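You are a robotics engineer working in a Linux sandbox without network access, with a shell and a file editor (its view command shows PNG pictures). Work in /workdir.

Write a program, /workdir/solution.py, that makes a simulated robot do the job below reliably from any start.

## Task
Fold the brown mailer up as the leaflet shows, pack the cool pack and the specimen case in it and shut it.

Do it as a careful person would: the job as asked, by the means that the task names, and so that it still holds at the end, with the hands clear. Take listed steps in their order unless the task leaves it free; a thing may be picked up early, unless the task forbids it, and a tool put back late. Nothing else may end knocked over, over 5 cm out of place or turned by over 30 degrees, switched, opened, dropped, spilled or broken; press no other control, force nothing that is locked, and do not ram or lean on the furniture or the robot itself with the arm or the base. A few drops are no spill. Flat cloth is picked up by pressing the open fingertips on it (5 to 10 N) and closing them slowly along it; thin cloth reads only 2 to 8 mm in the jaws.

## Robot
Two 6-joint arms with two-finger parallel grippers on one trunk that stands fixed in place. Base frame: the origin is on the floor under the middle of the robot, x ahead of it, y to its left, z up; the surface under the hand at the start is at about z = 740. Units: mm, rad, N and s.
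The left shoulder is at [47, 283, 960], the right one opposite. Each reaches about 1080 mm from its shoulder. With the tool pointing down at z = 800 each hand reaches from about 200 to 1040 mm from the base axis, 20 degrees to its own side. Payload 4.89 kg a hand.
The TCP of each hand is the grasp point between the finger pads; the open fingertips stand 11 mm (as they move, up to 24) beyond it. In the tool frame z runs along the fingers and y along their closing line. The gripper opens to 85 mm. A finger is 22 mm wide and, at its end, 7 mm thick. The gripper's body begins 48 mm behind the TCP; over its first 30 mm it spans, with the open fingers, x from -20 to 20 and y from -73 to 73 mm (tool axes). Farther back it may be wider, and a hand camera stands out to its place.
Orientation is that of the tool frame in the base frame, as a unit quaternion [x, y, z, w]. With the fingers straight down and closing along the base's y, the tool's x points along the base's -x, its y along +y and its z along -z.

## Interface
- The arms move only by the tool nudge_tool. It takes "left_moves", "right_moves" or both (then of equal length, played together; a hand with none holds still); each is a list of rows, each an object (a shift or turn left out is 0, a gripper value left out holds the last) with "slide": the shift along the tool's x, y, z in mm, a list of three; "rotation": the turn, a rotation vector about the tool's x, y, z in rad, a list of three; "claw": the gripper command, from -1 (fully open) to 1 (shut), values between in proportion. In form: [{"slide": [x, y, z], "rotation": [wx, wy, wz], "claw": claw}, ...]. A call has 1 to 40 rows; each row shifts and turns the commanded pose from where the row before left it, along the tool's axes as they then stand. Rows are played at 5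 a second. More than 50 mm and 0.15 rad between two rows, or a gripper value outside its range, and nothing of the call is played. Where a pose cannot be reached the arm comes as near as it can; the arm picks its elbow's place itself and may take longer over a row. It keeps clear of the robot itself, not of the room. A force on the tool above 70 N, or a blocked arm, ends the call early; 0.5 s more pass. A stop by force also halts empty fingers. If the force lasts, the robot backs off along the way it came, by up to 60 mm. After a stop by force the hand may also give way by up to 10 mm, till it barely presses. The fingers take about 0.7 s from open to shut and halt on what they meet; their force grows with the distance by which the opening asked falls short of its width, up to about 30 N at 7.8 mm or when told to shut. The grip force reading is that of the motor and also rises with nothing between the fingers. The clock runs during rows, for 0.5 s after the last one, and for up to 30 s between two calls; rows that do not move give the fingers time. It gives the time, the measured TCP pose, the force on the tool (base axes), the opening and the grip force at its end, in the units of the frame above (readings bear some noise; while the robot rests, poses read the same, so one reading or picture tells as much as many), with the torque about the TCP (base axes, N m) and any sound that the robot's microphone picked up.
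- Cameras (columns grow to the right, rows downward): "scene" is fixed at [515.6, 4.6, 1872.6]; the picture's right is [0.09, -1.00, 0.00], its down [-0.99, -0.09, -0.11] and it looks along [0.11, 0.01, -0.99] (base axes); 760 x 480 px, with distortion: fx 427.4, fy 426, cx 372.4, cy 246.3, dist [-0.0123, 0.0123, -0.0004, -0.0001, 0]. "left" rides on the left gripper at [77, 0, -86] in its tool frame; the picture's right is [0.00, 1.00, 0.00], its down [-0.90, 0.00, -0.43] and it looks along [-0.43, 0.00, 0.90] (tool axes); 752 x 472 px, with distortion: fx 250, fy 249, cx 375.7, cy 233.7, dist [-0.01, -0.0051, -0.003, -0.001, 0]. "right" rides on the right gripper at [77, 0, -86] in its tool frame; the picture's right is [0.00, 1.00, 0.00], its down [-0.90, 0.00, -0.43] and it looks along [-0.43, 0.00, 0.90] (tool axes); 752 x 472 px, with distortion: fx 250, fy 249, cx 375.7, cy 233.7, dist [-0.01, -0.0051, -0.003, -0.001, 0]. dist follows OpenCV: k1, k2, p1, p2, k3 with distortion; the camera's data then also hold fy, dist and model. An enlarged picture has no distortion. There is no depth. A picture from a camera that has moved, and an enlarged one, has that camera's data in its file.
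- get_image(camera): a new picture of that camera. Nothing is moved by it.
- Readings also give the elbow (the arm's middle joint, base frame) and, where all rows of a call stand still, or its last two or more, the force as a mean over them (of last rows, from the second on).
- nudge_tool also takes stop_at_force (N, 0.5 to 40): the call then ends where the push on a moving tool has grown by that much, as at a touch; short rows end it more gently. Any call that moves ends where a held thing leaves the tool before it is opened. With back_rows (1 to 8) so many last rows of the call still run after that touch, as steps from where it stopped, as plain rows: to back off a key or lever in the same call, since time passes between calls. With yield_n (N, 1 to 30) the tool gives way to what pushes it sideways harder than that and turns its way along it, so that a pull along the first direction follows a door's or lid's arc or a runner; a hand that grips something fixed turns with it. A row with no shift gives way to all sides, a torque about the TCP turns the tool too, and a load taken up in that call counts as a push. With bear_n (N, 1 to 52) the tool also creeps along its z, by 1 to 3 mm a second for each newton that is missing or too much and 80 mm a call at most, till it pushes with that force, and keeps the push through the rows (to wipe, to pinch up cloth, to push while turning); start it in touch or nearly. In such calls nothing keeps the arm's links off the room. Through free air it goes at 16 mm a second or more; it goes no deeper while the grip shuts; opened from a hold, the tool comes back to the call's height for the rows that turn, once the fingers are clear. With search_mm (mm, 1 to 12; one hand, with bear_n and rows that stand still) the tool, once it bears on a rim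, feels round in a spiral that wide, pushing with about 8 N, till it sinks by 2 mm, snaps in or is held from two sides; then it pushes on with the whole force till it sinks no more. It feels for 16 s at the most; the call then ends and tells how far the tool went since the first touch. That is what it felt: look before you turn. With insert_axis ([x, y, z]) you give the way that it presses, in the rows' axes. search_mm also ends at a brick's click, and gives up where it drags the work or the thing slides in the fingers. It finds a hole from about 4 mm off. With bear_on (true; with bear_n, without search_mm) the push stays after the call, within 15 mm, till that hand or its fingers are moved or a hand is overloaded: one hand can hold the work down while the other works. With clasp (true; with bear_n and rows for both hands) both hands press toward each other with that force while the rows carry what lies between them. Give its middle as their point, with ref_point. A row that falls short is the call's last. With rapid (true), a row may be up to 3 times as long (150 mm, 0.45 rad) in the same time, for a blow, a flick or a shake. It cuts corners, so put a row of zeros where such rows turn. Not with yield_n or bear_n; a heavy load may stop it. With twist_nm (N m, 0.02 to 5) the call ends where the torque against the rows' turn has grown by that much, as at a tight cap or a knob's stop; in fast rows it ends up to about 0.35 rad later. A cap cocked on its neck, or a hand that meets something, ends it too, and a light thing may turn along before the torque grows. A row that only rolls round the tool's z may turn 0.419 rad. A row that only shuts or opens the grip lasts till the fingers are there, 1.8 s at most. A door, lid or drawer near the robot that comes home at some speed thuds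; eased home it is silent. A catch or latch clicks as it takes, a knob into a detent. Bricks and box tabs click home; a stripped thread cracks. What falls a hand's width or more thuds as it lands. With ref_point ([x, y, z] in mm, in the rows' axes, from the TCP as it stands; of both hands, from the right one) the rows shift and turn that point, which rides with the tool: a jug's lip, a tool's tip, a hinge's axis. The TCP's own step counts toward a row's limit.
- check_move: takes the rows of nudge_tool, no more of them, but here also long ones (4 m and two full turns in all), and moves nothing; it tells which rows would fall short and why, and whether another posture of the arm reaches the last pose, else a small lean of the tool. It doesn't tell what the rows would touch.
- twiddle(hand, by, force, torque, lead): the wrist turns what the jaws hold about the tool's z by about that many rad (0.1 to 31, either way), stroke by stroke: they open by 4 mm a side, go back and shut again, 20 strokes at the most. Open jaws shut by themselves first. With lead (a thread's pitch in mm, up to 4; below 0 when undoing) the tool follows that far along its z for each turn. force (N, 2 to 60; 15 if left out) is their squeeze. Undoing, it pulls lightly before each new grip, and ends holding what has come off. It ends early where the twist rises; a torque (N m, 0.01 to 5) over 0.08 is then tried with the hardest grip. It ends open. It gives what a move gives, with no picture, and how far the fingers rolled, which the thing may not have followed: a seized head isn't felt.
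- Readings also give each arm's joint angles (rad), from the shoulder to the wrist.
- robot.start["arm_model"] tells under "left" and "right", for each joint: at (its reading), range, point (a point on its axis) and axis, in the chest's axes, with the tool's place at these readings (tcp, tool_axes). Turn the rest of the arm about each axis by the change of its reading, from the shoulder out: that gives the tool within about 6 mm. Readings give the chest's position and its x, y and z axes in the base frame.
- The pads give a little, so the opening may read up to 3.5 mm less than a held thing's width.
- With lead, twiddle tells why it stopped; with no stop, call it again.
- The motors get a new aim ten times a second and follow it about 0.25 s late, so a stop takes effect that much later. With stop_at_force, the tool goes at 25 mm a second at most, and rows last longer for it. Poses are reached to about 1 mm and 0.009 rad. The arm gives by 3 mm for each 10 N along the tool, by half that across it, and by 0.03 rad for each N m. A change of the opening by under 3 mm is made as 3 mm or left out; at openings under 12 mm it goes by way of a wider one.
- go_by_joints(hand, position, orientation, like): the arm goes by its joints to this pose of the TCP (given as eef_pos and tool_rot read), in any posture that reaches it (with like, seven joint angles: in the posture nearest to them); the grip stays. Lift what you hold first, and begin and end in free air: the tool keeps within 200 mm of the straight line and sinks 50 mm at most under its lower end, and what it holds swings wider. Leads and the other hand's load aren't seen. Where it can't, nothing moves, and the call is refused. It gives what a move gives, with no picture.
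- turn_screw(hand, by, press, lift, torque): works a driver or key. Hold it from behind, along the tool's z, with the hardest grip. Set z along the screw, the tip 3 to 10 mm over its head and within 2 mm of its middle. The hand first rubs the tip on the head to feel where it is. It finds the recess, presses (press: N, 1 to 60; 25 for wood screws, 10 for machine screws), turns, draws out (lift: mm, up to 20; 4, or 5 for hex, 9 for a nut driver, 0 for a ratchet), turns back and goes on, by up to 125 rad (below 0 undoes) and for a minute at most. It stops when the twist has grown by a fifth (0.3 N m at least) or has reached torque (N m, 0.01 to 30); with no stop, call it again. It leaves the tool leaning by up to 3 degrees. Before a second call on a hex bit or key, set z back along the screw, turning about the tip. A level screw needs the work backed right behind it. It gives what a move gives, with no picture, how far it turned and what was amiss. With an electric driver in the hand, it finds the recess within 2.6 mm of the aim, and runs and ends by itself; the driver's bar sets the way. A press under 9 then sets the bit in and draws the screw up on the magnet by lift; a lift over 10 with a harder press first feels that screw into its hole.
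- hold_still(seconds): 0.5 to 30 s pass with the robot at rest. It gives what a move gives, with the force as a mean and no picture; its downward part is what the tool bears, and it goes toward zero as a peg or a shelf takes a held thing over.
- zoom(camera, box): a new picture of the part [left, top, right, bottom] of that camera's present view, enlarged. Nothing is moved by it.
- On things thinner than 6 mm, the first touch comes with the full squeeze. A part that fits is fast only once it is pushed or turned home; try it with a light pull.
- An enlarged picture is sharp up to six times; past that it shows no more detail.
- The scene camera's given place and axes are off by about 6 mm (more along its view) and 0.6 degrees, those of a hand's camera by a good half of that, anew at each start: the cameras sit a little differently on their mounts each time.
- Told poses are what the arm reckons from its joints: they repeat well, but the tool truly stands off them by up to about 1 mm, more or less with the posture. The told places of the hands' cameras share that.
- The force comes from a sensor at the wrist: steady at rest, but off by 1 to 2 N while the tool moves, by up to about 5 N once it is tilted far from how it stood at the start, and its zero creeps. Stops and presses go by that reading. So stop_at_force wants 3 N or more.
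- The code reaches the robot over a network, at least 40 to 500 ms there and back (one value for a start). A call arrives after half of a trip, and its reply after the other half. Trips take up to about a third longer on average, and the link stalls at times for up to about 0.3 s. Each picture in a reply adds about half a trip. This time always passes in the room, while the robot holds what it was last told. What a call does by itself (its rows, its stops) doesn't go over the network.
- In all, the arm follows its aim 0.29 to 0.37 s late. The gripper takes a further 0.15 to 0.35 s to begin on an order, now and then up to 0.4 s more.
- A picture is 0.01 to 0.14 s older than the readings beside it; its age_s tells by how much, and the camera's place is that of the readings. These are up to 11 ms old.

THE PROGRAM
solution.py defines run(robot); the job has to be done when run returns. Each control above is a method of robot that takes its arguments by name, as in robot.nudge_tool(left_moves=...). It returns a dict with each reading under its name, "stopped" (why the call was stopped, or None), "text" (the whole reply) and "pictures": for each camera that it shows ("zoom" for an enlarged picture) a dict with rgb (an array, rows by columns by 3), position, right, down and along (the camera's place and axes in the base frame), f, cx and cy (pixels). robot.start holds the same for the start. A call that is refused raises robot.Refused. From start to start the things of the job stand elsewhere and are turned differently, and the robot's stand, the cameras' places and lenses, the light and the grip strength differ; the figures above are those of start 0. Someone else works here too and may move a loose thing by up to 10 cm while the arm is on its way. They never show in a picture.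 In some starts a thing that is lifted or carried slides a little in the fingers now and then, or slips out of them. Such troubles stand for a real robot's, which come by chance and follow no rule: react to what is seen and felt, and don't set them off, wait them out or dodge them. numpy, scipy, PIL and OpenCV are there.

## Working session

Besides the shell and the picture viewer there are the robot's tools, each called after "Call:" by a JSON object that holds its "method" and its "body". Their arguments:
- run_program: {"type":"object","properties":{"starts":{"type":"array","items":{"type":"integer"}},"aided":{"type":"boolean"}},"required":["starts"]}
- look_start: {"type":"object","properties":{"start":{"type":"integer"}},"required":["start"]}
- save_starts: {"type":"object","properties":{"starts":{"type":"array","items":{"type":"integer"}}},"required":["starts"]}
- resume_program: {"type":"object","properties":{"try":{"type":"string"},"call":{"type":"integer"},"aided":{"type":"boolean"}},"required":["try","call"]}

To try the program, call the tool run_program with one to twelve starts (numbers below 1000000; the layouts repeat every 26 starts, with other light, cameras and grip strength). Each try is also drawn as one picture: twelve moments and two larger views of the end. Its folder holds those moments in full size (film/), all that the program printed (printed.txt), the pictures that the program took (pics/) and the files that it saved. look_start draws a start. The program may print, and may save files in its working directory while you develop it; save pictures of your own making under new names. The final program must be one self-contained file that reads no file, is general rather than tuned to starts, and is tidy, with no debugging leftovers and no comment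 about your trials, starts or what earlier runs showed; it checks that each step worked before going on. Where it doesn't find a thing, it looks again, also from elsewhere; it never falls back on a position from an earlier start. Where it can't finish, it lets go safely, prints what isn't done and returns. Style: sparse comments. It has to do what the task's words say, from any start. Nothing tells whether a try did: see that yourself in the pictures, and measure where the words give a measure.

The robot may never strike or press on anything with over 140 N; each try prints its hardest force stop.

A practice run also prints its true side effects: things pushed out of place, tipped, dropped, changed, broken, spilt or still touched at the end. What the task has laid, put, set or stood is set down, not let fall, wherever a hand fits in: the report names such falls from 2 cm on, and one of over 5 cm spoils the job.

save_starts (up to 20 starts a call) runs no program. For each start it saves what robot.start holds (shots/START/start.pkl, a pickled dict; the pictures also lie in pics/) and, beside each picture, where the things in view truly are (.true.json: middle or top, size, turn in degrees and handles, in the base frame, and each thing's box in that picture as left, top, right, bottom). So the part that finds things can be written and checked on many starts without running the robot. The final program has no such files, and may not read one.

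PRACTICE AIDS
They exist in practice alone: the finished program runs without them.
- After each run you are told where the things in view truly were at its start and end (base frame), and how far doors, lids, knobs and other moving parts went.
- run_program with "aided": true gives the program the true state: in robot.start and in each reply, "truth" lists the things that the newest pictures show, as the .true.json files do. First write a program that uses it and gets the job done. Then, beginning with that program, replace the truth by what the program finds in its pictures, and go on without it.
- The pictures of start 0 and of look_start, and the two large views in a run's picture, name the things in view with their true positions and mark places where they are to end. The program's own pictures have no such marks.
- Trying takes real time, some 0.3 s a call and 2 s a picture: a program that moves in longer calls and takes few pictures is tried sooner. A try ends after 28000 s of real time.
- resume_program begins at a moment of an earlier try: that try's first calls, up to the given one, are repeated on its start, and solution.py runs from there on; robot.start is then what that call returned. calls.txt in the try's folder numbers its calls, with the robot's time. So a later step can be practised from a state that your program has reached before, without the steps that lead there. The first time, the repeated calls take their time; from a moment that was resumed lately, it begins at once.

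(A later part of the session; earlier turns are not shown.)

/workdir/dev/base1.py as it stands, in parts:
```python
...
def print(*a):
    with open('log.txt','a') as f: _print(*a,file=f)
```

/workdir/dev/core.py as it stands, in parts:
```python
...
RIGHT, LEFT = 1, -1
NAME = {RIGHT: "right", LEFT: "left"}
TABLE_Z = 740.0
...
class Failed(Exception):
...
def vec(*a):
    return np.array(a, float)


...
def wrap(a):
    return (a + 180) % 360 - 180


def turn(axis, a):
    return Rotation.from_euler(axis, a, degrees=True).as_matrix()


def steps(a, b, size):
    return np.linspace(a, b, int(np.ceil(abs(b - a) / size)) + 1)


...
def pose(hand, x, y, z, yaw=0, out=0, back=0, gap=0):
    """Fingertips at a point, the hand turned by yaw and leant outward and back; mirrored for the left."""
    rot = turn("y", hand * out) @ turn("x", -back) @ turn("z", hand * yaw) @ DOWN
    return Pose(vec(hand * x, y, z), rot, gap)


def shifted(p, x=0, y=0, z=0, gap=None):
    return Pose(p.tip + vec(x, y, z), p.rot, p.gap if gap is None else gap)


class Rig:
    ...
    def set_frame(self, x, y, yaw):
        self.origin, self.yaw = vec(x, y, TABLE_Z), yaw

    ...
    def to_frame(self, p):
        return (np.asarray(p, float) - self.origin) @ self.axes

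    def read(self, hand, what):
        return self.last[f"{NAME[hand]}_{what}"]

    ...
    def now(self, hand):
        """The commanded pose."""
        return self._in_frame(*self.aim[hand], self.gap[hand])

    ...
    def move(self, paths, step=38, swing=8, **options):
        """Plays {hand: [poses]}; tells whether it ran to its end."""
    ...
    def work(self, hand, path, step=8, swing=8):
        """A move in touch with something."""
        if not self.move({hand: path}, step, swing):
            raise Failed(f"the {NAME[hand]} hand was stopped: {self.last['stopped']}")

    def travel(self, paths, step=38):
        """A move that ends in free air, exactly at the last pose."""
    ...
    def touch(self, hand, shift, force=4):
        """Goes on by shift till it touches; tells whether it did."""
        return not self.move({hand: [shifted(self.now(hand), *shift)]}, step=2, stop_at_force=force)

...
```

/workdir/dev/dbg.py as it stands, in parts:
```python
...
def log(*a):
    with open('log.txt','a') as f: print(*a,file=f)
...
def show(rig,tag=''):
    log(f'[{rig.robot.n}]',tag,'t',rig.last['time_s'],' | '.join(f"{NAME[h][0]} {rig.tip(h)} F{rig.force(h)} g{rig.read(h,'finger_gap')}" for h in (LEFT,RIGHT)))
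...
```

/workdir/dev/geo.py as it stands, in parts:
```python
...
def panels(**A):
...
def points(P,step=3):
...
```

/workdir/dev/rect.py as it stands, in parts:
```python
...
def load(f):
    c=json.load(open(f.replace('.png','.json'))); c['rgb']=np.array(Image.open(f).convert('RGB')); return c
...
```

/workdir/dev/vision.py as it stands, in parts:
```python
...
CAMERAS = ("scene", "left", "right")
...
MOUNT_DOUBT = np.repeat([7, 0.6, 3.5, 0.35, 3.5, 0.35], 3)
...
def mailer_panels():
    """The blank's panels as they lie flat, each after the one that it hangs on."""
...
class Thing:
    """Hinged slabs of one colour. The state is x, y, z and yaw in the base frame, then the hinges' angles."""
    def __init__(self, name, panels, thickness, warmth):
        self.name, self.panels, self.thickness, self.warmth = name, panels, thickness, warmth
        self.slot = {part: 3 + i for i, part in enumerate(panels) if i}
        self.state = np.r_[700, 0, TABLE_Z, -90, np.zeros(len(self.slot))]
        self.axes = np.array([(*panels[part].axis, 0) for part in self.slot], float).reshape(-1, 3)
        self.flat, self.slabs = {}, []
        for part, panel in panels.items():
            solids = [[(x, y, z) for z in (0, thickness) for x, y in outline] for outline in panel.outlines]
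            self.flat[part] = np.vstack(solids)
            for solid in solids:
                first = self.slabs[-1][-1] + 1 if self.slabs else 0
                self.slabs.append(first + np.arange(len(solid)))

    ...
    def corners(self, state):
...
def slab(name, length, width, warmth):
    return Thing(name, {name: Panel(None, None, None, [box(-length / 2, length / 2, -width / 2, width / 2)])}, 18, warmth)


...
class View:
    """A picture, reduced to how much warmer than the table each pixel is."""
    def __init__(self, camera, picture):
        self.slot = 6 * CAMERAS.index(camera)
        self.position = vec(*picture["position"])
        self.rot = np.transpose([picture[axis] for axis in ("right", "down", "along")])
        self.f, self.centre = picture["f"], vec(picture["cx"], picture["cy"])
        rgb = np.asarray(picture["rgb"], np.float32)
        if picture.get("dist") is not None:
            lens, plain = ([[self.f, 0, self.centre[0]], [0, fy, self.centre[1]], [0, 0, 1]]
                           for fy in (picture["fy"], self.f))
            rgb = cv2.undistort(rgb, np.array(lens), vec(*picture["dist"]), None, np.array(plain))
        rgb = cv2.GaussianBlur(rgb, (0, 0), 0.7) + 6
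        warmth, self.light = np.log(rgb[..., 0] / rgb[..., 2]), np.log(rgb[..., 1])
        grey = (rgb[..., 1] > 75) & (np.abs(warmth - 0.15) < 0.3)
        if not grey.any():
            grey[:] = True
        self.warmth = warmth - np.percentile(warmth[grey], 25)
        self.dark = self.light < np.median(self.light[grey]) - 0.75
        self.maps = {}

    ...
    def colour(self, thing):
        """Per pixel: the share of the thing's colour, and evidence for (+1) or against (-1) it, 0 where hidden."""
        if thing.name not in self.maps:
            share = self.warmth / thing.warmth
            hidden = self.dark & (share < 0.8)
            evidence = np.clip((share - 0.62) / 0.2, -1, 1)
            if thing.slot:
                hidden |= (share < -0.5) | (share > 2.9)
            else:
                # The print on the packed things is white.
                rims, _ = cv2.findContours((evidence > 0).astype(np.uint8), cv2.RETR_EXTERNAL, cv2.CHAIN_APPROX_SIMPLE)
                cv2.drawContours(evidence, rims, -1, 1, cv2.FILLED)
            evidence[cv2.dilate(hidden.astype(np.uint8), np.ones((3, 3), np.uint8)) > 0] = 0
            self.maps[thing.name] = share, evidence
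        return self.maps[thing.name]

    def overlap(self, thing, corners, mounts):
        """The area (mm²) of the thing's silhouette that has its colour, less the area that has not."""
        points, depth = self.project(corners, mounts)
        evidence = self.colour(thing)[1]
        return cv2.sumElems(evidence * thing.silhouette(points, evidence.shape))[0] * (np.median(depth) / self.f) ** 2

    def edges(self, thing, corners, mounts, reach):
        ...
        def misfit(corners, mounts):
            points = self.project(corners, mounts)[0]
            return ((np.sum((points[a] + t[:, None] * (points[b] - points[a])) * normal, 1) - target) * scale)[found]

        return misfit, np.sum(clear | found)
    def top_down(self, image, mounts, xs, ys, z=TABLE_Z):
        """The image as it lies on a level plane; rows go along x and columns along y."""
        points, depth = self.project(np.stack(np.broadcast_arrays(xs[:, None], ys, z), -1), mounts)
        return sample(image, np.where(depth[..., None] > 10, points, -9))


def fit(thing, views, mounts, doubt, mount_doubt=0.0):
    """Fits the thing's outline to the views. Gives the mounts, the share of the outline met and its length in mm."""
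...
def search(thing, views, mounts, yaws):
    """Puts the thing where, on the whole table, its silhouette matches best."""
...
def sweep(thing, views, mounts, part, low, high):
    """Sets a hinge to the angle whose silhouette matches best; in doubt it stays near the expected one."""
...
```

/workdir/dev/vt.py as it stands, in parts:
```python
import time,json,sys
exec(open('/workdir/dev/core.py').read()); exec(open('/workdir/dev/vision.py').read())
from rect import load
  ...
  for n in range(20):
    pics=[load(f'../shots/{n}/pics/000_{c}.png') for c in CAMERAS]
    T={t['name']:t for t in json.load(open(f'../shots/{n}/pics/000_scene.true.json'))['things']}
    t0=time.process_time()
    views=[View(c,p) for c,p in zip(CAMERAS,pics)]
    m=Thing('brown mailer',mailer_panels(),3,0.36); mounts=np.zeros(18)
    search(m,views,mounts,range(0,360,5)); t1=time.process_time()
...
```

View /tmp/a.png

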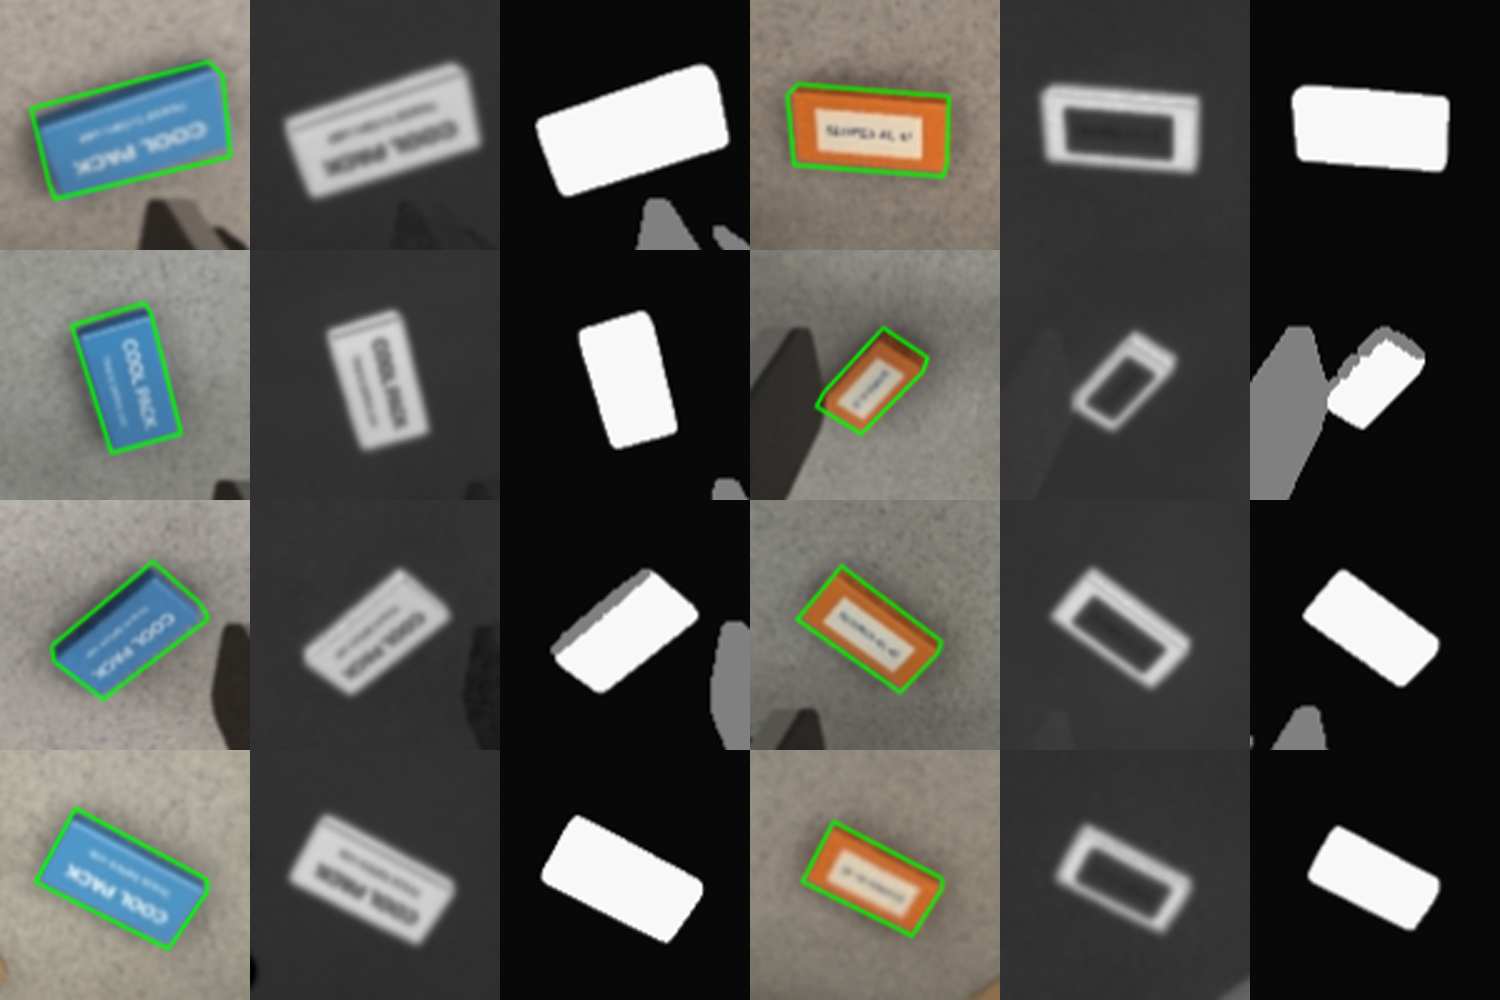

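```bash
cd /workdir/dev; python3 - <<'E'
s=open('vision.py').read()
s=s.replace('''        self.dark = self.light < np.median(self.light[grey]) - 0.75
''','''        black = (self.light < np.median(self.light[grey]) - 0.75) & (np.abs(self.warmth) < 0.29)
        self.black = cv2.morphologyEx(black.astype(np.uint8), cv2.MORPH_OPEN, np.ones((3, 3), np.uint8))
''')
s=s.replace('''            hidden = self.dark & (share < 0.8)
''','''            hidden = self.black.copy()
''')
s=s.replace("cv2.dilate(hidden.astype(np.uint8), ","cv2.dilate(hidden, ")
s=s.replace('''            return ((np.sum((points[a] + t[:, None] * (points[b] - points[a])) * normal, 1) - target) * scale)[found]
''','''            off = np.sum((points[a] + t[:, None] * (points[b] - points[a])) * normal, 1) - target
            return (off * np.minimum(scale, 1.3))[found]
''')
open('vision.py','w').write(s)
E
python3 vt.py; python3 - <<'E'
import pickle,numpy as np
for n in range(20):
    s=pickle.load(open(f'/workdir/shots/{n}/start.pkl','rb'))
    print(n,s['left_eef_pos'],np.round(s['left_tool_rot'],2),s['right_eef_pos'],np.round(s['right_tool_rot'],2),s['chest position'],np.round(s['chest axes'][0],3))
print(s.keys(), s['pictures']['scene'].keys())
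E
```

```text
0 [ 2.7 -4.1 -0.1] 0.98 3852 t 2.5 0.2 | [ 5.9 -1.9 -0.6] 0.8 396 | [ 1.4 -4.6 -0.6] 0.81 510 1.3
1 [ 2.5 -1.2  0.2] 0.98 3906 t 2.5 0.2 | [ 5.4 -0.4  1.4] 0.58 420 | [ 3.9 -1.8 -0.9] 0.97 696 1.3
2 [2.2 0.3 0.3] 0.96 4020 t 2.5 0.2 | [3.6 2.  1.2] 0.69 540 | [ 4.4 -0.7  0.2] 0.9 684 1.2
3 [ 1.1 -4.1 -0.1] 0.97 3834 t 2.5 0.2 | [ 2.2 -5.   0.4] 0.89 510 | [ 1.5 -4.7 -1.2] 0.97 684 1.3
4 [ 2.  -1.1 -0.2] 0.97 3900 t 2.6 0.2 | [ 1.  -1.   3.6] 0.67 582 | [ 3.5 -3.5 -0.8] 0.93 600 1.3
5 [ 1.  -1.7  0.1] 0.98 3588 t 2.5 0.2 | [-0.3 -0.9 -0.7] 0.5 420 | [ 3.4 -4.1  0.3] 0.84 648 1.3
6 [0.1 1.6 0.5] 0.98 2892 t 2.5 0.2 | [-2.3  1.1  0.3] 0.8 312 | [ 3.4 -0.8 -0.6] 0.85 408 1.3
7 [-0.4  0.5 -0.1] 0.96 3978 t 2.5 0.2 | [ 2.   0.7 -0.2] 0.35 294 | [ 0.6 -1.2  0.4] 0.91 366 1.3
8 [ 0.3  1.5 -0.3] 0.96 3996 t 2.5 0.2 | [ 2.9  3.7 -0. ] 0.78 648 | [ 1.1  0.3 -0.2] 0.98 480 1.3
9 [-1.4 -1.8 -0.1] 0.98 3942 t 2.5 0.2 | [-2.3 -1.8  2.1] 0.59 492 | [-1.5 -2.8 -0.6] 0.9 648 1.2
10 [0.8 0.7 0.2] 0.97 4074 t 1.7 0.1 | [ 2.7 -0.1  0.1] 0.8 606 | [ 0.1  0.2 -0.1] 1.0 492 1.0
11 [-0.8  0.8  0.1] 0.98 4152 t 2.3 0.2 | [1.4 2.6 0.6] 0.67 552 | [-0.1 -0.5 -0.1] 0.97 642 1.2
12 [ 0.5 -2.8 -0. ] 0.97 4374 t 2.3 0.2 | [ 0.  -3.9  0.4] 0.59 336 | [ 0.5 -3.1 -0.7] 0.98 714 1.2
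13 [-0.5 -3.7 -0.4] 0.97 4020 t 2.5 0.2 | [-1.9 -4.4  0.1] 0.7 396 | [-0.9 -4.1 -0.9] 0.98 726 1.3
14 [-2.2 -3.2 -0.2] 0.97 3672 t 2.5 0.2 | [-3.4 -2.4 -3. ] 0.54 426 | [-1.7 -4.1 -0.2] 0.86 582 1.3
15 [ 0.5 -0.5  0.2] 0.98 3642 t 2.5 0.2 | [ 1.3  0.  -0.8] 0.6 486 | [-0.1 -0.1 -0.4] 0.81 606 1.3
16 [ 2.3 -4.9 -0.3] 0.98 4026 t 2.5 0.2 | [ 3.  -3.9 -0.2] 0.97 582 | [ 1.5 -5.3 -0.7] 0.93 324 1.3
17 [ 0.7 -2.9  0.1] 0.97 3576 t 2.5 0.2 | [ 0.5 -1.5 -1. ] 0.68 516 | [-0.5 -3.6  0.2] 1.0 474 1.2
18 [ 0.9 -3.7 -0.1] 0.97 3894 t 2.5 0.2 | [ 1.6 -4.9  0.1] 0.64 558 | [ 0.8 -5.4 -1.2] 0.98 696 1.3
19 [ 0.3 -2.8  0. ] 0.98 3912 t 2.5 0.2 | [ 2.2 -3.1  0. ] 0.83 708 | [ 0.5 -4.9 -1.1] 0.96 636 1.3
0 [551.3, 238.9, 1065.2] [0. 1. 0. 0.] [677.2, -265.6, 980.3] [0. 1. 0. 0.] [-0.0, 0.2, 960.2] [ 1. -0.  0.]
1 [550.9, 105.2, 1043.1] [-0.  1.  0.  0.] [590.3, -424.2, 1074.1] [0. 1. 0. 0.] [0.1, -0.1, 959.9] [1. 0. 0.]
2 [673.0, 207.1, 1019.7] [0. 1. 0. 0.] [525.3, -326.5, 1009.3] [-0.  1.  0.  0.] [-0.0, -0.1, 959.8] [1. 0. 0.]
3 [574.2, 394.3, 1008.2] [0. 1. 0. 0.] [649.0, -231.3, 1019.9] [0. 1. 0. 0.] [0.1, -0.1, 960.0] [ 1. -0.  0.]
4 [578.8, 261.7, 1003.2] [0. 1. 0. 0.] [494.2, -264.3, 1048.4] [0. 1. 0. 0.] [-0.0, -0.0, 960.0] [1. 0. 0.]
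5 [531.7, 177.1, 1034.5] [0. 1. 0. 0.] [685.9, -297.5, 1050.9] [0. 1. 0. 0.] [0.1, 0.1, 959.9] [ 1. -0.  0.]
6 [417.0, 572.4, 1086.4] [0. 1. 0. 0.] [395.1, -654.6, 1028.6] [ 0.  1. -0.  0.] [0.1, -0.1, 960.1] [ 1. -0.  0.]
7 [653.7, 54.2, 972.7] [0. 1. 0. 0.] [560.5, -400.3, 1002.5] [0. 1. 0. 0.] [0.0, 0.1, 959.9] [1. 0. 0.]
8 [694.5, 364.0, 1006.4] [0. 1. 0. 0.] [619.8, -196.1, 1056.3] [0. 1. 0. 0.] [-0.1, -0.1, 960.2] [ 1. -0.  0.]
9 [548.7, 226.5, 977.4] [0. 1. 0. 0.] [576.5, -196.3, 998.9] [-0.  1. -0.  0.] [0.1, -0.3, 960.0] [ 1. -0.  0.]
10 [658.5, 426.7, 1032.0] [0. 1. 0. 0.] [528.0, -188.1, 1074.8] [0. 1. 0. 0.] [0.1, -0.0, 960.1] [1. 0. 0.]
11 [628.0, 262.2, 1025.3] [0. 1. 0. 0.] [640.1, -172.9, 1048.8] [ 0.  1. -0.  0.] [-0.1, -0.0, 960.1] [ 1. -0.  0.]
12 [628.2, 319.6, 1074.5] [0. 1. 0. 0.] [579.1, -266.7, 1070.6] [0. 1. 0. 0.] [-0.0, -0.0, 960.1] [ 1. -0.  0.]
13 [607.6, 281.9, 1054.4] [0. 1. 0. 0.] [644.9, -244.1, 986.8] [0. 1. 0. 0.] [-0.1, 0.1, 960.1] [ 1. -0.  0.]
14 [511.4, 416.8, 974.5] [ 0.  1. -0.  0.] [660.5, -167.8, 1007.9] [0. 1. 0. 0.] [-0.0, 0.1, 960.2] [ 1. -0.  0.]
15 [550.8, 104.8, 972.7] [0. 1. 0. 0.] [570.5, -321.8, 1050.3] [0. 1. 0. 0.] [-0.1, 0.1, 960.2] [ 1. -0.  0.]
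16 [655.8, 248.2, 1039.6] [0. 1. 0. 0.] [702.1, -378.4, 994.1] [ 0.  1. -0.  0.] [0.0, 0.1, 960.1] [ 1. -0.  0.]
17 [626.0, 505.6, 1027.6] [0. 1. 0. 0.] [556.6, -67.3, 1043.1] [0. 1. 0. 0.] [0.2, 0.0, 960.0] [ 1. -0.  0.]
18 [573.0, 282.8, 1059.9] [0. 1. 0. 0.] [552.0, -223.3, 1074.4] [0. 1. 0. 0.] [-0.3, 0.1, 960.0] [ 1. -0.  0.]
19 [577.1, 309.8, 1070.1] [ 0.  1. -0.  0.] [573.7, -177.1, 1005.1] [-0.  1.  0.  0.] [0.1, -0.1, 959.9] [ 1. -0.  0.]
dict_keys(['stopped', 'text', 'time_s', 'left_eef_pos', 'left_tool_rot', 'left_force', 'left_moment', 'left_finger_gap', 'left_grasp_force', 'left_joint angles', 'left_elbow', 'right_eef_pos', 'right_tool_rot', 'right_force', 'right_moment', 'right_finger_gap', 'right_grasp_force', 'right_joint angles', 'right_elbow', 'chest position', 'chest axes', 'pictures', 'arm_model']) dict_keys(['position', 'right', 'down', 'along', 'f', 'cx', 'cy', 'fy', 'dist', 'model', 'age_s', 'rgb'])
```

```bash
cd /workdir/dev; cat >> vision.py <<'E'


def table_step(views, mounts, xs, ys, rise):
    """Per x and y, how much rise(view) grows over a few mm along x where the ground is plain; else NaN."""
    out = []
    for view in views:
        plain = ((view.black == 0) & (np.abs(view.warmth) < 0.27)).astype(np.float32)
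        plain = cv2.erode(plain, np.ones((3, 3), np.uint8))
        (near, a), (far, b) = ([view.top_down(image, mounts, xs + d, ys) for image in (rise(view), plain)] for d in (-6, 6))
        out.append(np.where(a * b > 0.99, far - near, np.nan))
    return np.array(out)
E
cat > vt3.py <<'E'
from vt import *
rows=[]
for n in range(20):
    pics=[load(f'../shots/{n}/pics/000_{c}.png') for c in CAMERAS]
    views=[View(c,p) for c,p in zip(CAMERAS,pics)]
    m=Thing('brown mailer',mailer_panels(),3,0.36); mounts=np.zeros(18)
    T={t['name']:t for t in json.load(open(f'../shots/{n}/pics/000_scene.true.json'))['things']}['brown mailer']
    m.state[[0,1,3]]=*T['centre'][:2],T['yaw']
    mounts,q,L=fit(m,views,mounts,np.r_[30,30,0,8,np.zeros(16)],1)
    xs=np.arange(400,1200,3.);ys=np.arange(-500,500,6.)
    a=table_step(views,mounts,xs,ys,lambda v:v.light); b=table_step(views,mounts,xs,ys,lambda v:-v.warmth)
    with np.errstate(all='ignore'):
        import warnings; warnings.simplefilter('ignore')
        a=np.nanmean(a,0); b=np.nanmean(b,0)
    g=lambda a:np.where(np.isnan(a)[...,None],(0,0,90),np.clip(128+np.nan_to_num(a),0,255)[...,None]).astype(np.uint8)[::-1,::-1]
    im=np.hstack([g(a*300),g(b*1000)]).copy(); cv2.putText(im,str(n),(3,14),0,0.5,(255,255,0),2)
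    rows.append(im)
Image.fromarray(np.vstack([np.hstack(rows[i:i+5]) for i in range(0,20,5)])).save('/tmp/a.png')
E
python3 vt3.py
```

```text
(no output)
```

View /tmp/a.png

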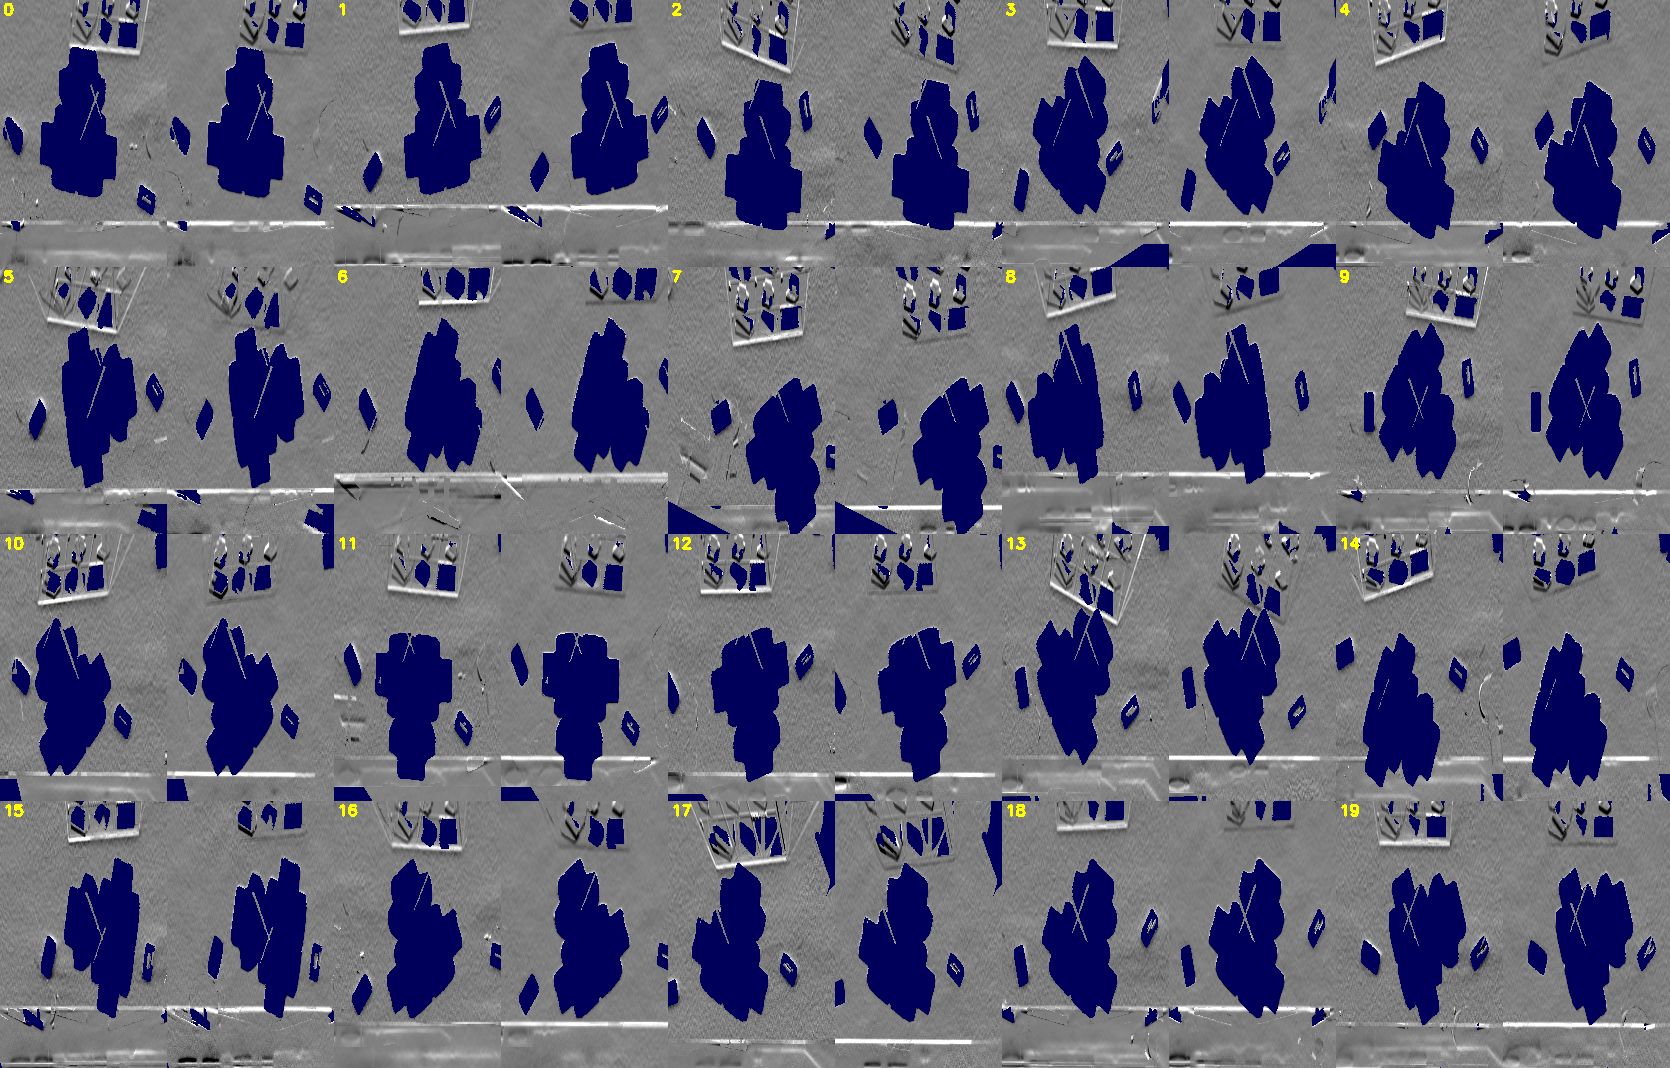

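```bash
cd /workdir/dev; python3 - <<'E'
s=open('vision.py').read()
s=s[:s.index('def table_step')]
s+='''def ground_step(views, mounts, xs, ys, shade):
    """How much shade(view) grows over a short way along x, wherever the ground is plain."""
    total, count = 0, 0
    for view in views:
        plain = cv2.erode(((view.black == 0) & (np.abs(view.warmth) < 0.27)).astype(np.float32), np.ones((3, 3)))
        (near, a), (far, b) = ([view.top_down(image, mounts, xs + d, ys) for image in (shade(view), plain)]
                               for d in (-6, 6))
        total, count = total + (far - near) * (a * b > 0.99), count + (a * b > 0.99)
    return total / np.maximum(count, 1)


def table_edge(views, mounts):
    """The x of the table's front edge, where the warmer floor ends; None if it isn't seen."""
    xs = np.arange(400, 650, 2.0)
    step = ground_step(views, mounts, xs, np.arange(-500, 500, 6.0), lambda view: -view.warmth)
    line = cv2.blur(np.percentile(step, 55, axis=1)[:, None], (1, 5))[:, 0]
    return xs[line.argmax()] if line.max() > 0.025 else None


def leaflet_foot(views, mounts):
    """The nearest x of the bright leaflet that stands behind the work; None if it isn't seen."""
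    xs, ys = np.arange(800, 1250, 3.0), np.arange(-450, 450, 6.0)
    bright = (ground_step(views, mounts, xs, ys, lambda view: view.light) > 0.16).astype(np.uint8)
    lines = cv2.connectedComponentsWithStats(cv2.morphologyEx(bright, cv2.MORPH_OPEN, np.ones((2, 2))))[2][1:]
    feet = [xs[top] for _, top, width, _, _ in lines if width * 6 > 120]
    return min(feet, default=None)
'''
open('vision.py','w').write(s)
E
cat > vt3.py <<'E'
from vt import *
out={}
for n in range(20):
    pics=[load(f'../shots/{n}/pics/000_{c}.png') for c in CAMERAS]
    views=[View(c,p) for c,p in zip(CAMERAS,pics)]
    m=Thing('brown mailer',mailer_panels(),3,0.36); mounts=np.zeros(18)
    A={t['name']:t for t in json.load(open(f'../shots/{n}/pics/000_scene.true.json'))['things']};T=A['brown mailer']
    m.state[[0,1,3]]=*T['centre'][:2],T['yaw']
    mounts,q,L=fit(m,views,mounts,np.r_[30,30,0,8,np.zeros(16)],1)
    e,l=table_edge(views,mounts),leaflet_foot(views,mounts)
    print(n,e,l,[table_edge([v],mounts) for v in views],[leaflet_foot([v],mounts) for v in views],'blank max x',m.corners(m.state)[:,0].max().round())
    out[n]=dict(edge=e,leaflet=l,blank=[*T['centre'][:2],T['yaw']],items=[[*A[k]['centre'][:2],A[k]['yaw']] for k in('cool pack','specimen case')])
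json.dump(out,open('layouts.json','w'))
E
python3 vt3.py 2>&1 | sed 's/np.float64//g'
```

```text
0 530.0 1040.0 [(530.0), (530.0), None] [(1040.0), (1061.0), (1043.0)] blank max x 1049.0
1 578.0 1100.0 [(580.0), (576.0), (578.0)] [(1100.0), (1103.0), (1118.0)] blank max x 1061.0
2 530.0 986.0 [(530.0), None, None] [(983.0), (1037.0), (989.0)] blank max x 952.0
3 528.0 1058.0 [(528.0), (528.0), (530.0)] [(1058.0), (1067.0), (1061.0)] blank max x 1021.0
4 528.0 1010.0 [(530.0), None, None] [(1007.0), (1013.0), None] blank max x 947.0
5 528.0 1004.0 [None, (526.0), (530.0)] [(1004.0), (1019.0), (1028.0)] blank max x 1006.0
6 572.0 1091.0 [(574.0), (566.0), None] [(1091.0), None, None] blank max x 1039.0
7 478.0 968.0 [(478.0), None, None] [(965.0), (971.0), (992.0)] blank max x 857.0
8 578.0 1055.0 [(578.0), (578.0), (576.0)] [(1052.0), None, (1082.0)] blank max x 1019.0
9 524.0 1025.0 [(522.0), (524.0), (524.0)] [(1022.0), (1055.0), (1028.0)] blank max x 1025.0
10 478.0 992.0 [(478.0), (474.0), (478.0)] [(992.0), (1007.0), (1010.0)] blank max x 938.0
11 526.0 1013.0 [(524.0), (526.0), (528.0)] [(1013.0), (1034.0), (1016.0)] blank max x 894.0
12 478.0 1025.0 [(478.0), (478.0), (478.0)] [(1025.0), (1028.0), None] blank max x 909.0
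13 528.0 974.0 [(528.0), (528.0), (528.0)] [(971.0), (1007.0), None] blank max x 968.0
14 526.0 1004.0 [(526.0), None, None] [(1001.0), None, (1010.0)] blank max x 896.0
15 576.0 1082.0 [(576.0), (576.0), (574.0)] [(1082.0), None, (1094.0)] blank max x 1019.0
16 530.0 1055.0 [(530.0), (532.0), (534.0)] [(1055.0), (1064.0), None] blank max x 1015.0
17 478.0 1001.0 [(478.0), None, (478.0)] [(1010.0), (1010.0), (1010.0)] blank max x 1003.0
18 576.0 1115.0 [(580.0), (574.0), (574.0)] [(1115.0), (1121.0), (1121.0)] blank max x 1017.0
19 528.0 1070.0 [(530.0), (528.0), (528.0)] [(1070.0), (1073.0), (1073.0)] blank max x 988.0
```

```bash
cd /workdir/dev; cp stages.py stages_v1.py; python3 - <<'E'
s=open('vision.py').read()
s=s.replace('''where the warmer floor ends; None if it isn't seen."""''','''where the warmer floor ends."""''').replace("if line.max() > 0.025 else None","if line.max() > 0.025 else xs[0]")
s=s.replace('''that stands behind the work; None if it isn't seen."""''','''that stands behind the work."""''').replace("min(feet, default=None)","min(feet, default=xs[-1])")
s=s.replace('''        self.state = np.r_[700,''','''        self.size = np.ptp(panels[next(iter(panels))].outlines[0], axis=0)
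        self.state = np.r_[700,''')
open('vision.py','w').write(s)
E
cat > worker.py <<'E'


def look_pose(hand, elsewhere=False):
    return pose(hand, 300, -120, 300) if elsewhere else pose(hand, 210, -50, 210, out=15)


class Worker(Rig):
    """A rig that keeps track of the mailer and the two things to be packed."""

    def __init__(self, robot):
        super().__init__(robot)
        self.mailer = Thing("mailer", mailer_panels(), 3, 0.36)
        self.items = {LEFT: slab("cool pack", 100, 52, -0.95), RIGHT: slab("specimen case", 88, 44, 1.25)}
        self.mounts, self.mount_doubt = np.zeros(len(MOUNT_DOUBT)), 1.0
        self.edge = self.foot = None

    def views(self, cameras=CAMERAS):
        return [View(camera, self.robot.get_image(camera=camera)["pictures"][camera]) for camera in cameras]

    def stand_back(self, elsewhere=False):
        self.travel({hand: [look_pose(hand, elsewhere)] for hand in NAME})

    def _fit_mailer(self, views, swung):
        mailer = self.mailer
        for part in swung:
            sweep(mailer, views, self.mounts, part, 0, 120)
        hinges = [6 if abs(mailer[part]) > 8 or part in swung else 1 for part in mailer.slot]
        mounts, share, length = fit(mailer, views, self.mounts, np.r_[20, 20, 0, 5, hinges], self.mount_doubt)
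        log('      fit', round(share, 2), length)
        if share < 0.55 or length < 300:
            return False
        self.mounts = mounts
        return True

    def track(self, views, swung=()):
        """Finds the mailer in these views, near where it was or else anywhere; tells whether it did."""
        was = self.mailer.state.copy()
        if self._fit_mailer(views, swung):
            return True
        self.mailer.state = was.copy()
        flat = np.abs(was[4:]).max() < 8
        search(self.mailer, views if flat else views[:1], self.mounts, was[3] + np.arange(-180, 180, 6) / (1 if flat else 4))
        if self._fit_mailer(views, swung):
            return True
        self.mailer.state = was
        return False

    def follow(self):
        """Moves the frame onto the mailer; gives how far that was."""
        x, y, _, yaw = self.mailer.state[:4]
        way = np.hypot(x - self.origin[0], y - self.origin[1]) + 3 * abs(wrap(yaw - self.yaw))
        self.set_frame(x, y, wrap(yaw))
        return way

    def inspect(self, expected=None, follow=True):
        """Draws both hands back and looks at the mailer; expected names the hinges that have been worked."""
        for part, angle in (expected or {}).items():
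            self.mailer[part] = angle
        for elsewhere in (False, True):
            self.stand_back(elsewhere)
            views = self.views()
            if self.track(views, list(expected or ())):
                if follow:
                    self.follow()
                return views
        raise Failed("the mailer is not to be seen")

    def spot(self, item, views, z=TABLE_Z):
        """Finds an item in these views, near where it was or else anywhere; tells whether it did."""
        was = item.state.copy()
        for anywhere in (False, True):
            item.state[2] = z
            if anywhere:
                search(item, views, self.mounts, range(0, 180, 15))
            _, share, length = fit(item, views, self.mounts, vec(30, 30, 0, 20))
            corners = item.corners(item.state)
            cover = max(view.overlap(item, corners, self.mounts) for view in views) / item.size.prod()
            log('      spot', item.name, round(share, 2), length, round(cover, 2))
            if share > 0.3 and length > 90 and cover > 0.5:
                return True
            item.state = was.copy()
        return False

    def find(self, item, views):
        for elsewhere in (True, False):
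            if self.spot(item, views):
                return
            self.stand_back(elsewhere)
            views = self.views()
        if not self.spot(item, views):
            raise Failed(f"the {item.name} is not to be seen")

    def calibrate(self):
        """Works out how the cameras sit from views of the flat blank with the hands turned two ways."""
        views = self.inspect()
        self.travel({hand: [pose(hand, 170, 70, 210, yaw=100)] for hand in NAME})
        if not self.track(views + self.views(CAMERAS[1:])):
            raise Failed("the cameras disagree about the mailer")
        self.mount_doubt = 0.0
        self.follow()
E
cat > prep.py <<'E'


def grip_pose(rig, item, spare):
    """Upright jaws across the item's middle, their tips just above its foot."""
    x, y, z = rig.to_frame(item.state[:3])
    return pose(RIGHT, x, y, z + 4, yaw=(item.state[3] - rig.yaw) % 180 - 90, gap=item.size[1] + spare)


def pick(rig, item):
    """Takes an item with the hand on its side and lifts it a little; gives that hand."""
    for _ in range(4):
        hand = RIGHT if rig.to_frame(item.state[:3])[0] > 0 else LEFT
        hover = shifted(grip_pose(rig, item, 26), z=110)
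        rig.travel({hand: [shifted(hover, z=60), hover], -hand: [look_pose(-hand)]})
        rig.find(item, rig.views(("scene", NAME[hand])))
        grip = grip_pose(rig, item, 26)
        if np.linalg.norm(grip.tip - rig.now(hand).tip + vec(0, 0, 110)) > 25:
            continue
        rig.travel({hand: [shifted(grip, z=24)]})
        if not rig.touch(hand, (0, 0, -24), 5):
            rig.work(hand, [shifted(grip, gap=item.size[1] - 9)] * 2)
            show(rig, 'gripped')
            if abs(rig.read(hand, "finger_gap") + 1.5 - item.size[1]) < 4:
                rig.load = hand
                rig.move({hand: [shifted(rig.now(hand), z=12)]}, step=6)
                return hand
            rig.work(hand, [grip] * 2)
        rig.travel({hand: [hover]})
    raise Failed(f"the {item.name} could not be picked up")


def holds(rig, hand, item):
    return rig.read(hand, "finger_gap") > item.size[1] - 6.5


def carry(rig, hand, item, path, step=25):
    """Tells whether the item is still in the hand at the end of the path."""
    gap = rig.gap[hand]
    for _ in range(3):
        if rig.move({hand: [shifted(p, gap=gap) for p in path]}, step) or not holds(rig, hand, item):
            return holds(rig, hand, item)
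        path = path[-1:]
    raise Failed(f"the {item.name} is caught on something")


def set_down(rig, hand, item, depth):
    if holds(rig, hand, item):
        rig.touch(hand, (0, 0, -depth), 3)
    show(rig, 'down')
    rig.load = None
    rig.work(hand, [shifted(rig.now(hand), z=0.5, gap=item.size[1] + 6)] * 2)


PIVOT = vec(0, 50, 0)
# Inside corners of the flat blank; fingertips in two opposite ones cage it.
SIDE_NOTCH, LID_NOTCH = vec(152, 61, 0), vec(86, 234, 0)
CAGES = [(SIDE_NOTCH * [s, -1, 1], far * [-s, 1, 1]) for s in (1, -1) for far in (SIDE_NOTCH, LID_NOTCH)]
BLANK_RADIUS = 258
Stroke = namedtuple("Stroke", "start end yaw angle")


def work_place(rig):
    """Where the blank's floor should lie: within reach, the front wall's edge clear of the table's."""
    return vec(min(np.clip(rig.edge + 106, 636, 655), rig.foot - 320), 0, TABLE_Z)


def pivot_of(rig):
    return rig.mailer.state[:3] + turn("z", rig.mailer.state[3]) @ PIVOT


def elbow_room(rig, point):
    """How far an item at this point keeps off the blank's way and the hands' later work."""
    place = work_place(rig)
    way = np.linspace(pivot_of(rig), place + vec(PIVOT[1], 0, 0), 10)
    ahead, aside = point[0] - place[0], abs(point[1])
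    return min(np.linalg.norm(way - point, axis=1).min() - BLANK_RADIUS - 60,
               max(aside - 450, min(aside - 370, ahead - 115)))


def make_room(rig):
    """Sets the two items aside where they lie in the way."""
    for item in rig.items.values():
        for _ in range(3):
            here = item.state[:3].copy()
            spots = [vec(x, np.sign(here[1]) * y, TABLE_Z)
                     for x in np.arange(rig.edge + 100, 830, 20) for y in range(370, 520, 20)]
            best = max(spots, key=lambda p: 20 * min(15, elbow_room(rig, p)) - np.linalg.norm(p - here))
            log('room', item.name, here, round(elbow_room(rig, here)), best, round(elbow_room(rig, best)))
            if elbow_room(rig, here) > min(0, elbow_room(rig, best) - 15):
                break
            hand = pick(rig, item)
            down = pose(RIGHT, *rig.to_frame(best)[:2], 14, yaw=0)
            if carry(rig, hand, item, [down]):
                item.state[:] = *best, rig.yaw + 90
            set_down(rig, hand, item, 16)
            rig.travel({hand: [shifted(rig.now(hand), z=110)]})
            rig.find(item, rig.views(("scene", NAME[hand])))


def cage_finger(stroke, corner, t, slack):
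    """Where a closed fingertip stands in a corner of the blank, part way through a stroke."""
    axes = turn("z", stroke.yaw + stroke.angle * t)
    room = vec(*(np.abs(axes.T[:2, :2]) @ [11, 6.5] + slack), 0)
    return stroke.start + t * (stroke.end - stroke.start) + axes @ (corner + room * np.sign(corner) - PIVOT)


def plan_stroke(rig):
    """The stroke that takes the blank nearest to its place while all stays in reach and nothing is hit."""
    start, yaw = pivot_of(rig), rig.mailer.state[3]
    want, goal = wrap(-90 - yaw), work_place(rig) + vec(PIVOT[1], 0, 0)
    outline = (rig.mailer.corners(rig.mailer.state) - start) @ turn("z", yaw)
    limit = max(rig.foot - 15, rig.mailer.corners(rig.mailer.state)[:, 0].max())
    ts = np.linspace(0, 1, 6)

    def rate(stroke, cage):
        corners = dict(zip((LEFT, RIGHT), sorted(cage, key=lambda c: -cage_finger(stroke, c, 0, 0)[1])))
        ways = {hand: np.array([cage_finger(stroke, corner, t, 3 if t else 14) for t in ts])
                for hand, corner in corners.items()}
        across = ways[LEFT] - ways[RIGHT]
        slant = np.abs(np.degrees(np.arctan2(across[:, 0], across[:, 1])))
        trouble = 3 * max(0, slant.max() - 52)
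        for hand, way in ways.items():
            trouble += max(0, np.hypot(way[:, 0] - 60, way[:, 1] + hand * 420).max() - 905)
            # A fingertip that has left the table would catch on its edge coming back.
            trouble += np.maximum(0, np.diff(np.minimum(way[:, 0], rig.edge + 8))).sum()
        for t in ts[1:]:
            points = start + t * (stroke.end - start) + outline @ turn("z", yaw + stroke.angle * t).T
            trouble += max(0, points[:, 0].max() - limit)
            for item in rig.items.values():
                trouble += 0.3 * max(0, 55 - np.linalg.norm(points - item.state[:3], axis=1).min())
        left = abs(want - stroke.angle)
        return 2 * trouble + left + 0.03 * slant[0] + (0.05 if left else 0.5) * (stroke.end[0] - goal[0]), stroke, corners

    return min((rate(Stroke(start, goal + vec(ahead, 0, 0), yaw, angle), cage)
                for cage in CAGES for ahead in (0, 25, 50) for angle in steps(0, want, 8) if abs(angle) < 105),
               key=lambda rated: rated[0])


def slide_blank(rig):
    """One stroke with the blank caged between two fingertips that slide on the table."""
    cost, stroke, corners = plan_stroke(rig)
    log('stroke', round(cost), stroke, corners)

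    def at(hand, t, slack, z=-0.7):
        return pose(RIGHT, *rig.to_frame(cage_finger(stroke, corners[hand], t, slack))[:2], z)

    rig.travel({hand: [at(hand, 0, 14, 130)] for hand in NAME})
    if not rig.track(rig.views(CAMERAS[1:])) or np.linalg.norm(pivot_of(rig) - stroke.start) > 8:
        return
    rig.travel({hand: [at(hand, 0, 14, 10)] for hand in NAME})
    rig.move({hand: [at(hand, 0, 14), at(hand, 0, 3)] for hand in NAME}, step=5)
    show(rig, 'pressed')
    n = int(max(abs(stroke.angle) / 2.5, np.linalg.norm(stroke.end - stroke.start) / 8)) + 1
    rig.move({hand: [at(hand, t, 3) for t in np.arange(1, n + 1) / n] + [at(hand, 1, 8, 3)] for hand in NAME})
    show(rig, 'dragged')
    rig.travel({hand: [shifted(rig.now(hand), z=110)] for hand in NAME})
    yaw = stroke.yaw + stroke.angle
    rig.mailer.state[:4] = *(stroke.end - turn("z", yaw) @ PIVOT), yaw


def lay_out(rig):
    """Brings the flat blank in front of the robot, its lid away from it."""
    views = rig.inspect(follow=False)
    rig.edge, rig.foot = table_edge(views, rig.mounts), leaflet_foot(views, rig.mounts)
    log('edge', rig.edge, 'foot', rig.foot)
    for _ in range(9):
        for item in rig.items.values():
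            rig.find(item, views)
        make_room(rig)
        off = rig.mailer.state[:3] - work_place(rig)
        if abs(off[0]) < 7 and abs(off[1]) < 25 and abs(wrap(rig.mailer.state[3] + 90)) < 3:
            return rig.calibrate()
        slide_blank(rig)
        views = rig.inspect(follow=False)
    raise Failed("the blank could not be brought into place")
E
cat > pt.py <<'E'
import json,time
for f in('core','vision','worker','prep'): exec(open(f'/workdir/dev/{f}.py').read())
np.set_printoptions(precision=0,suppress=True,linewidth=200)
L=json.load(open('layouts.json'))
class R: pass
for n,l in L.items():
    rig=R(); rig.edge,rig.foot=l['edge'],l['leaflet']
    rig.mailer=Thing('m',mailer_panels(),3,.36); rig.mailer.state[[0,1,3]]=l['blank']
    rig.items={LEFT: slab("cool pack", 100, 52, -0.95), RIGHT: slab("specimen case", 88, 44, 1.25)}
    s=f"{n} e{rig.edge:.0f} f{rig.foot:.0f} "
    for it,p in zip(rig.items.values(),l['items']):
        it.state[[0,1,3]]=p; here=it.state[:3].copy()
        spots = [vec(x, np.sign(here[1]) * y, TABLE_Z) for x in np.arange(rig.edge + 100, 830, 20) for y in range(370, 520, 20)]
        best = max(spots, key=lambda p: 20 * min(15, elbow_room(rig, p)) - np.linalg.norm(p - here))
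        if elbow_room(rig, here) <= min(0, elbow_room(rig, best) - 15): it.state[:3]=best; s+=f"{here[:2]}->{best[:2]}({elbow_room(rig,best):.0f}) "
        else: s+=f"stay({elbow_room(rig,here):.0f}) "
    for k in range(6):
        off = rig.mailer.state[:3] - work_place(rig)
        if abs(off[0]) < 7 and abs(off[1]) < 25 and abs(wrap(rig.mailer.state[3] + 90)) < 3: break
        t0=time.process_time(); cost,st,c=plan_stroke(rig); want=wrap(-90-st.yaw)
        s+=f"| {st.angle:.0f}/{want:.0f} x{st.end[0]:.0f} tr{cost-abs(want-st.angle):.0f} "
        yaw = st.yaw + st.angle
        rig.mailer.state[:4] = *(st.end - turn("z", yaw) @ PIVOT), yaw
    print(s,round(time.process_time()-t0,1))
E
python3 pt.py
```

```text
0 e530 f1040 stay(33) [ 597. -372.]->[ 630. -470.](20) | 6/6 x686 tr1  0.0
1 e578 f1100 [678. 265.]->[798. 390.](20) [ 848. -451.]->[ 818. -490.](27) | -8/-8 x705 tr1  0.0
2 e530 f986 [779. 266.]->[770. 390.](19) [ 857. -325.]->[ 810. -410.](31) | 7/7 x686 tr1  0.0
3 e528 f1058 [624. 386.]->[628. 470.](20) [ 721. -169.]->[ 768. -390.](17) | 32/32 x686 tr0  0.0
4 e528 f1010 [803. 251.]->[808. 390.](20) [ 757. -357.]->[ 768. -390.](17) | 20/20 x686 tr0  0.0
5 e528 f1004 [739. 275.]->[768. 390.](17) stay(43) | 77/77 x686 tr37  0.1
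6 e572 f1091 [770. 295.]->[792. 390.](20) stay(48) | 39/118 x705 tr0 | 79/79 x705 tr1  0.1
7 e478 f968 [745. 175.]->[778. 390.](20) [ 626. -496.]->[ 818. -510.](19) | 78/155 x686 tr4 | 78/78 x686 tr1  0.1
8 e578 f1055 stay(10) [ 823. -297.]->[ 818. -390.](20) | -23/-106 x705 tr1 | -83/-83 x705 tr1  0.1
9 e524 f1025 [763. 299.]->[784. 390.](20) [ 865. -287.]->[ 824. -390.](20) | 55/133 x686 tr0 | 78/78 x686 tr1  0.1
10 e478 f992 [765. 372.]->[778. 410.](25) [ 634. -235.]->[ 778. -390.](20) | -36/-36 x686 tr0  0.0
11 e526 f1013 stay(12) [ 616. -274.]->[ 766. -390.](15) | -69/-177 x686 tr1 | -100/-108 x686 tr77 | -8/-8 x686 tr1  0.0
12 e478 f1025 stay(35) [ 813. -314.]->[ 818. -390.](20) | 88/168 x686 tr1 | 80/80 x686 tr1  0.1
13 e528 f974 [735. 380.]->[768. 410.](17) [ 664. -262.]->[ 768. -390.](17) | 36/51 x686 tr1 | 15/15 x686 tr0  0.0
14 e526 f1004 stay(52) [ 777. -227.]->[ 786. -390.](20) | 39/117 x686 tr1 | 78/78 x686 tr1  0.1
15 e576 f1082 [725. 203.]->[796. 390.](20) [ 712. -389.]->[ 716. -470.](20) | -76/-76 x705 tr1  0.1
16 e530 f1055 [616. 333.]->[630. 470.](20) stay(34) | -27/-27 x686 tr0  0.0
17 e478 f1001 stay(45) [ 691. -221.]->[ 778. -390.](20) | 23/23 x686 tr0  0.0
18 e576 f1115 [700. 385.]->[696. 470.](20) stay(7) | 28/28 x705 tr0  0.0
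19 e528 f1070 [725. 294.]->[768. 390.](17) [ 740. -354.]->[ 768. -390.](17) | 66/66 x686 tr0  0.1
```

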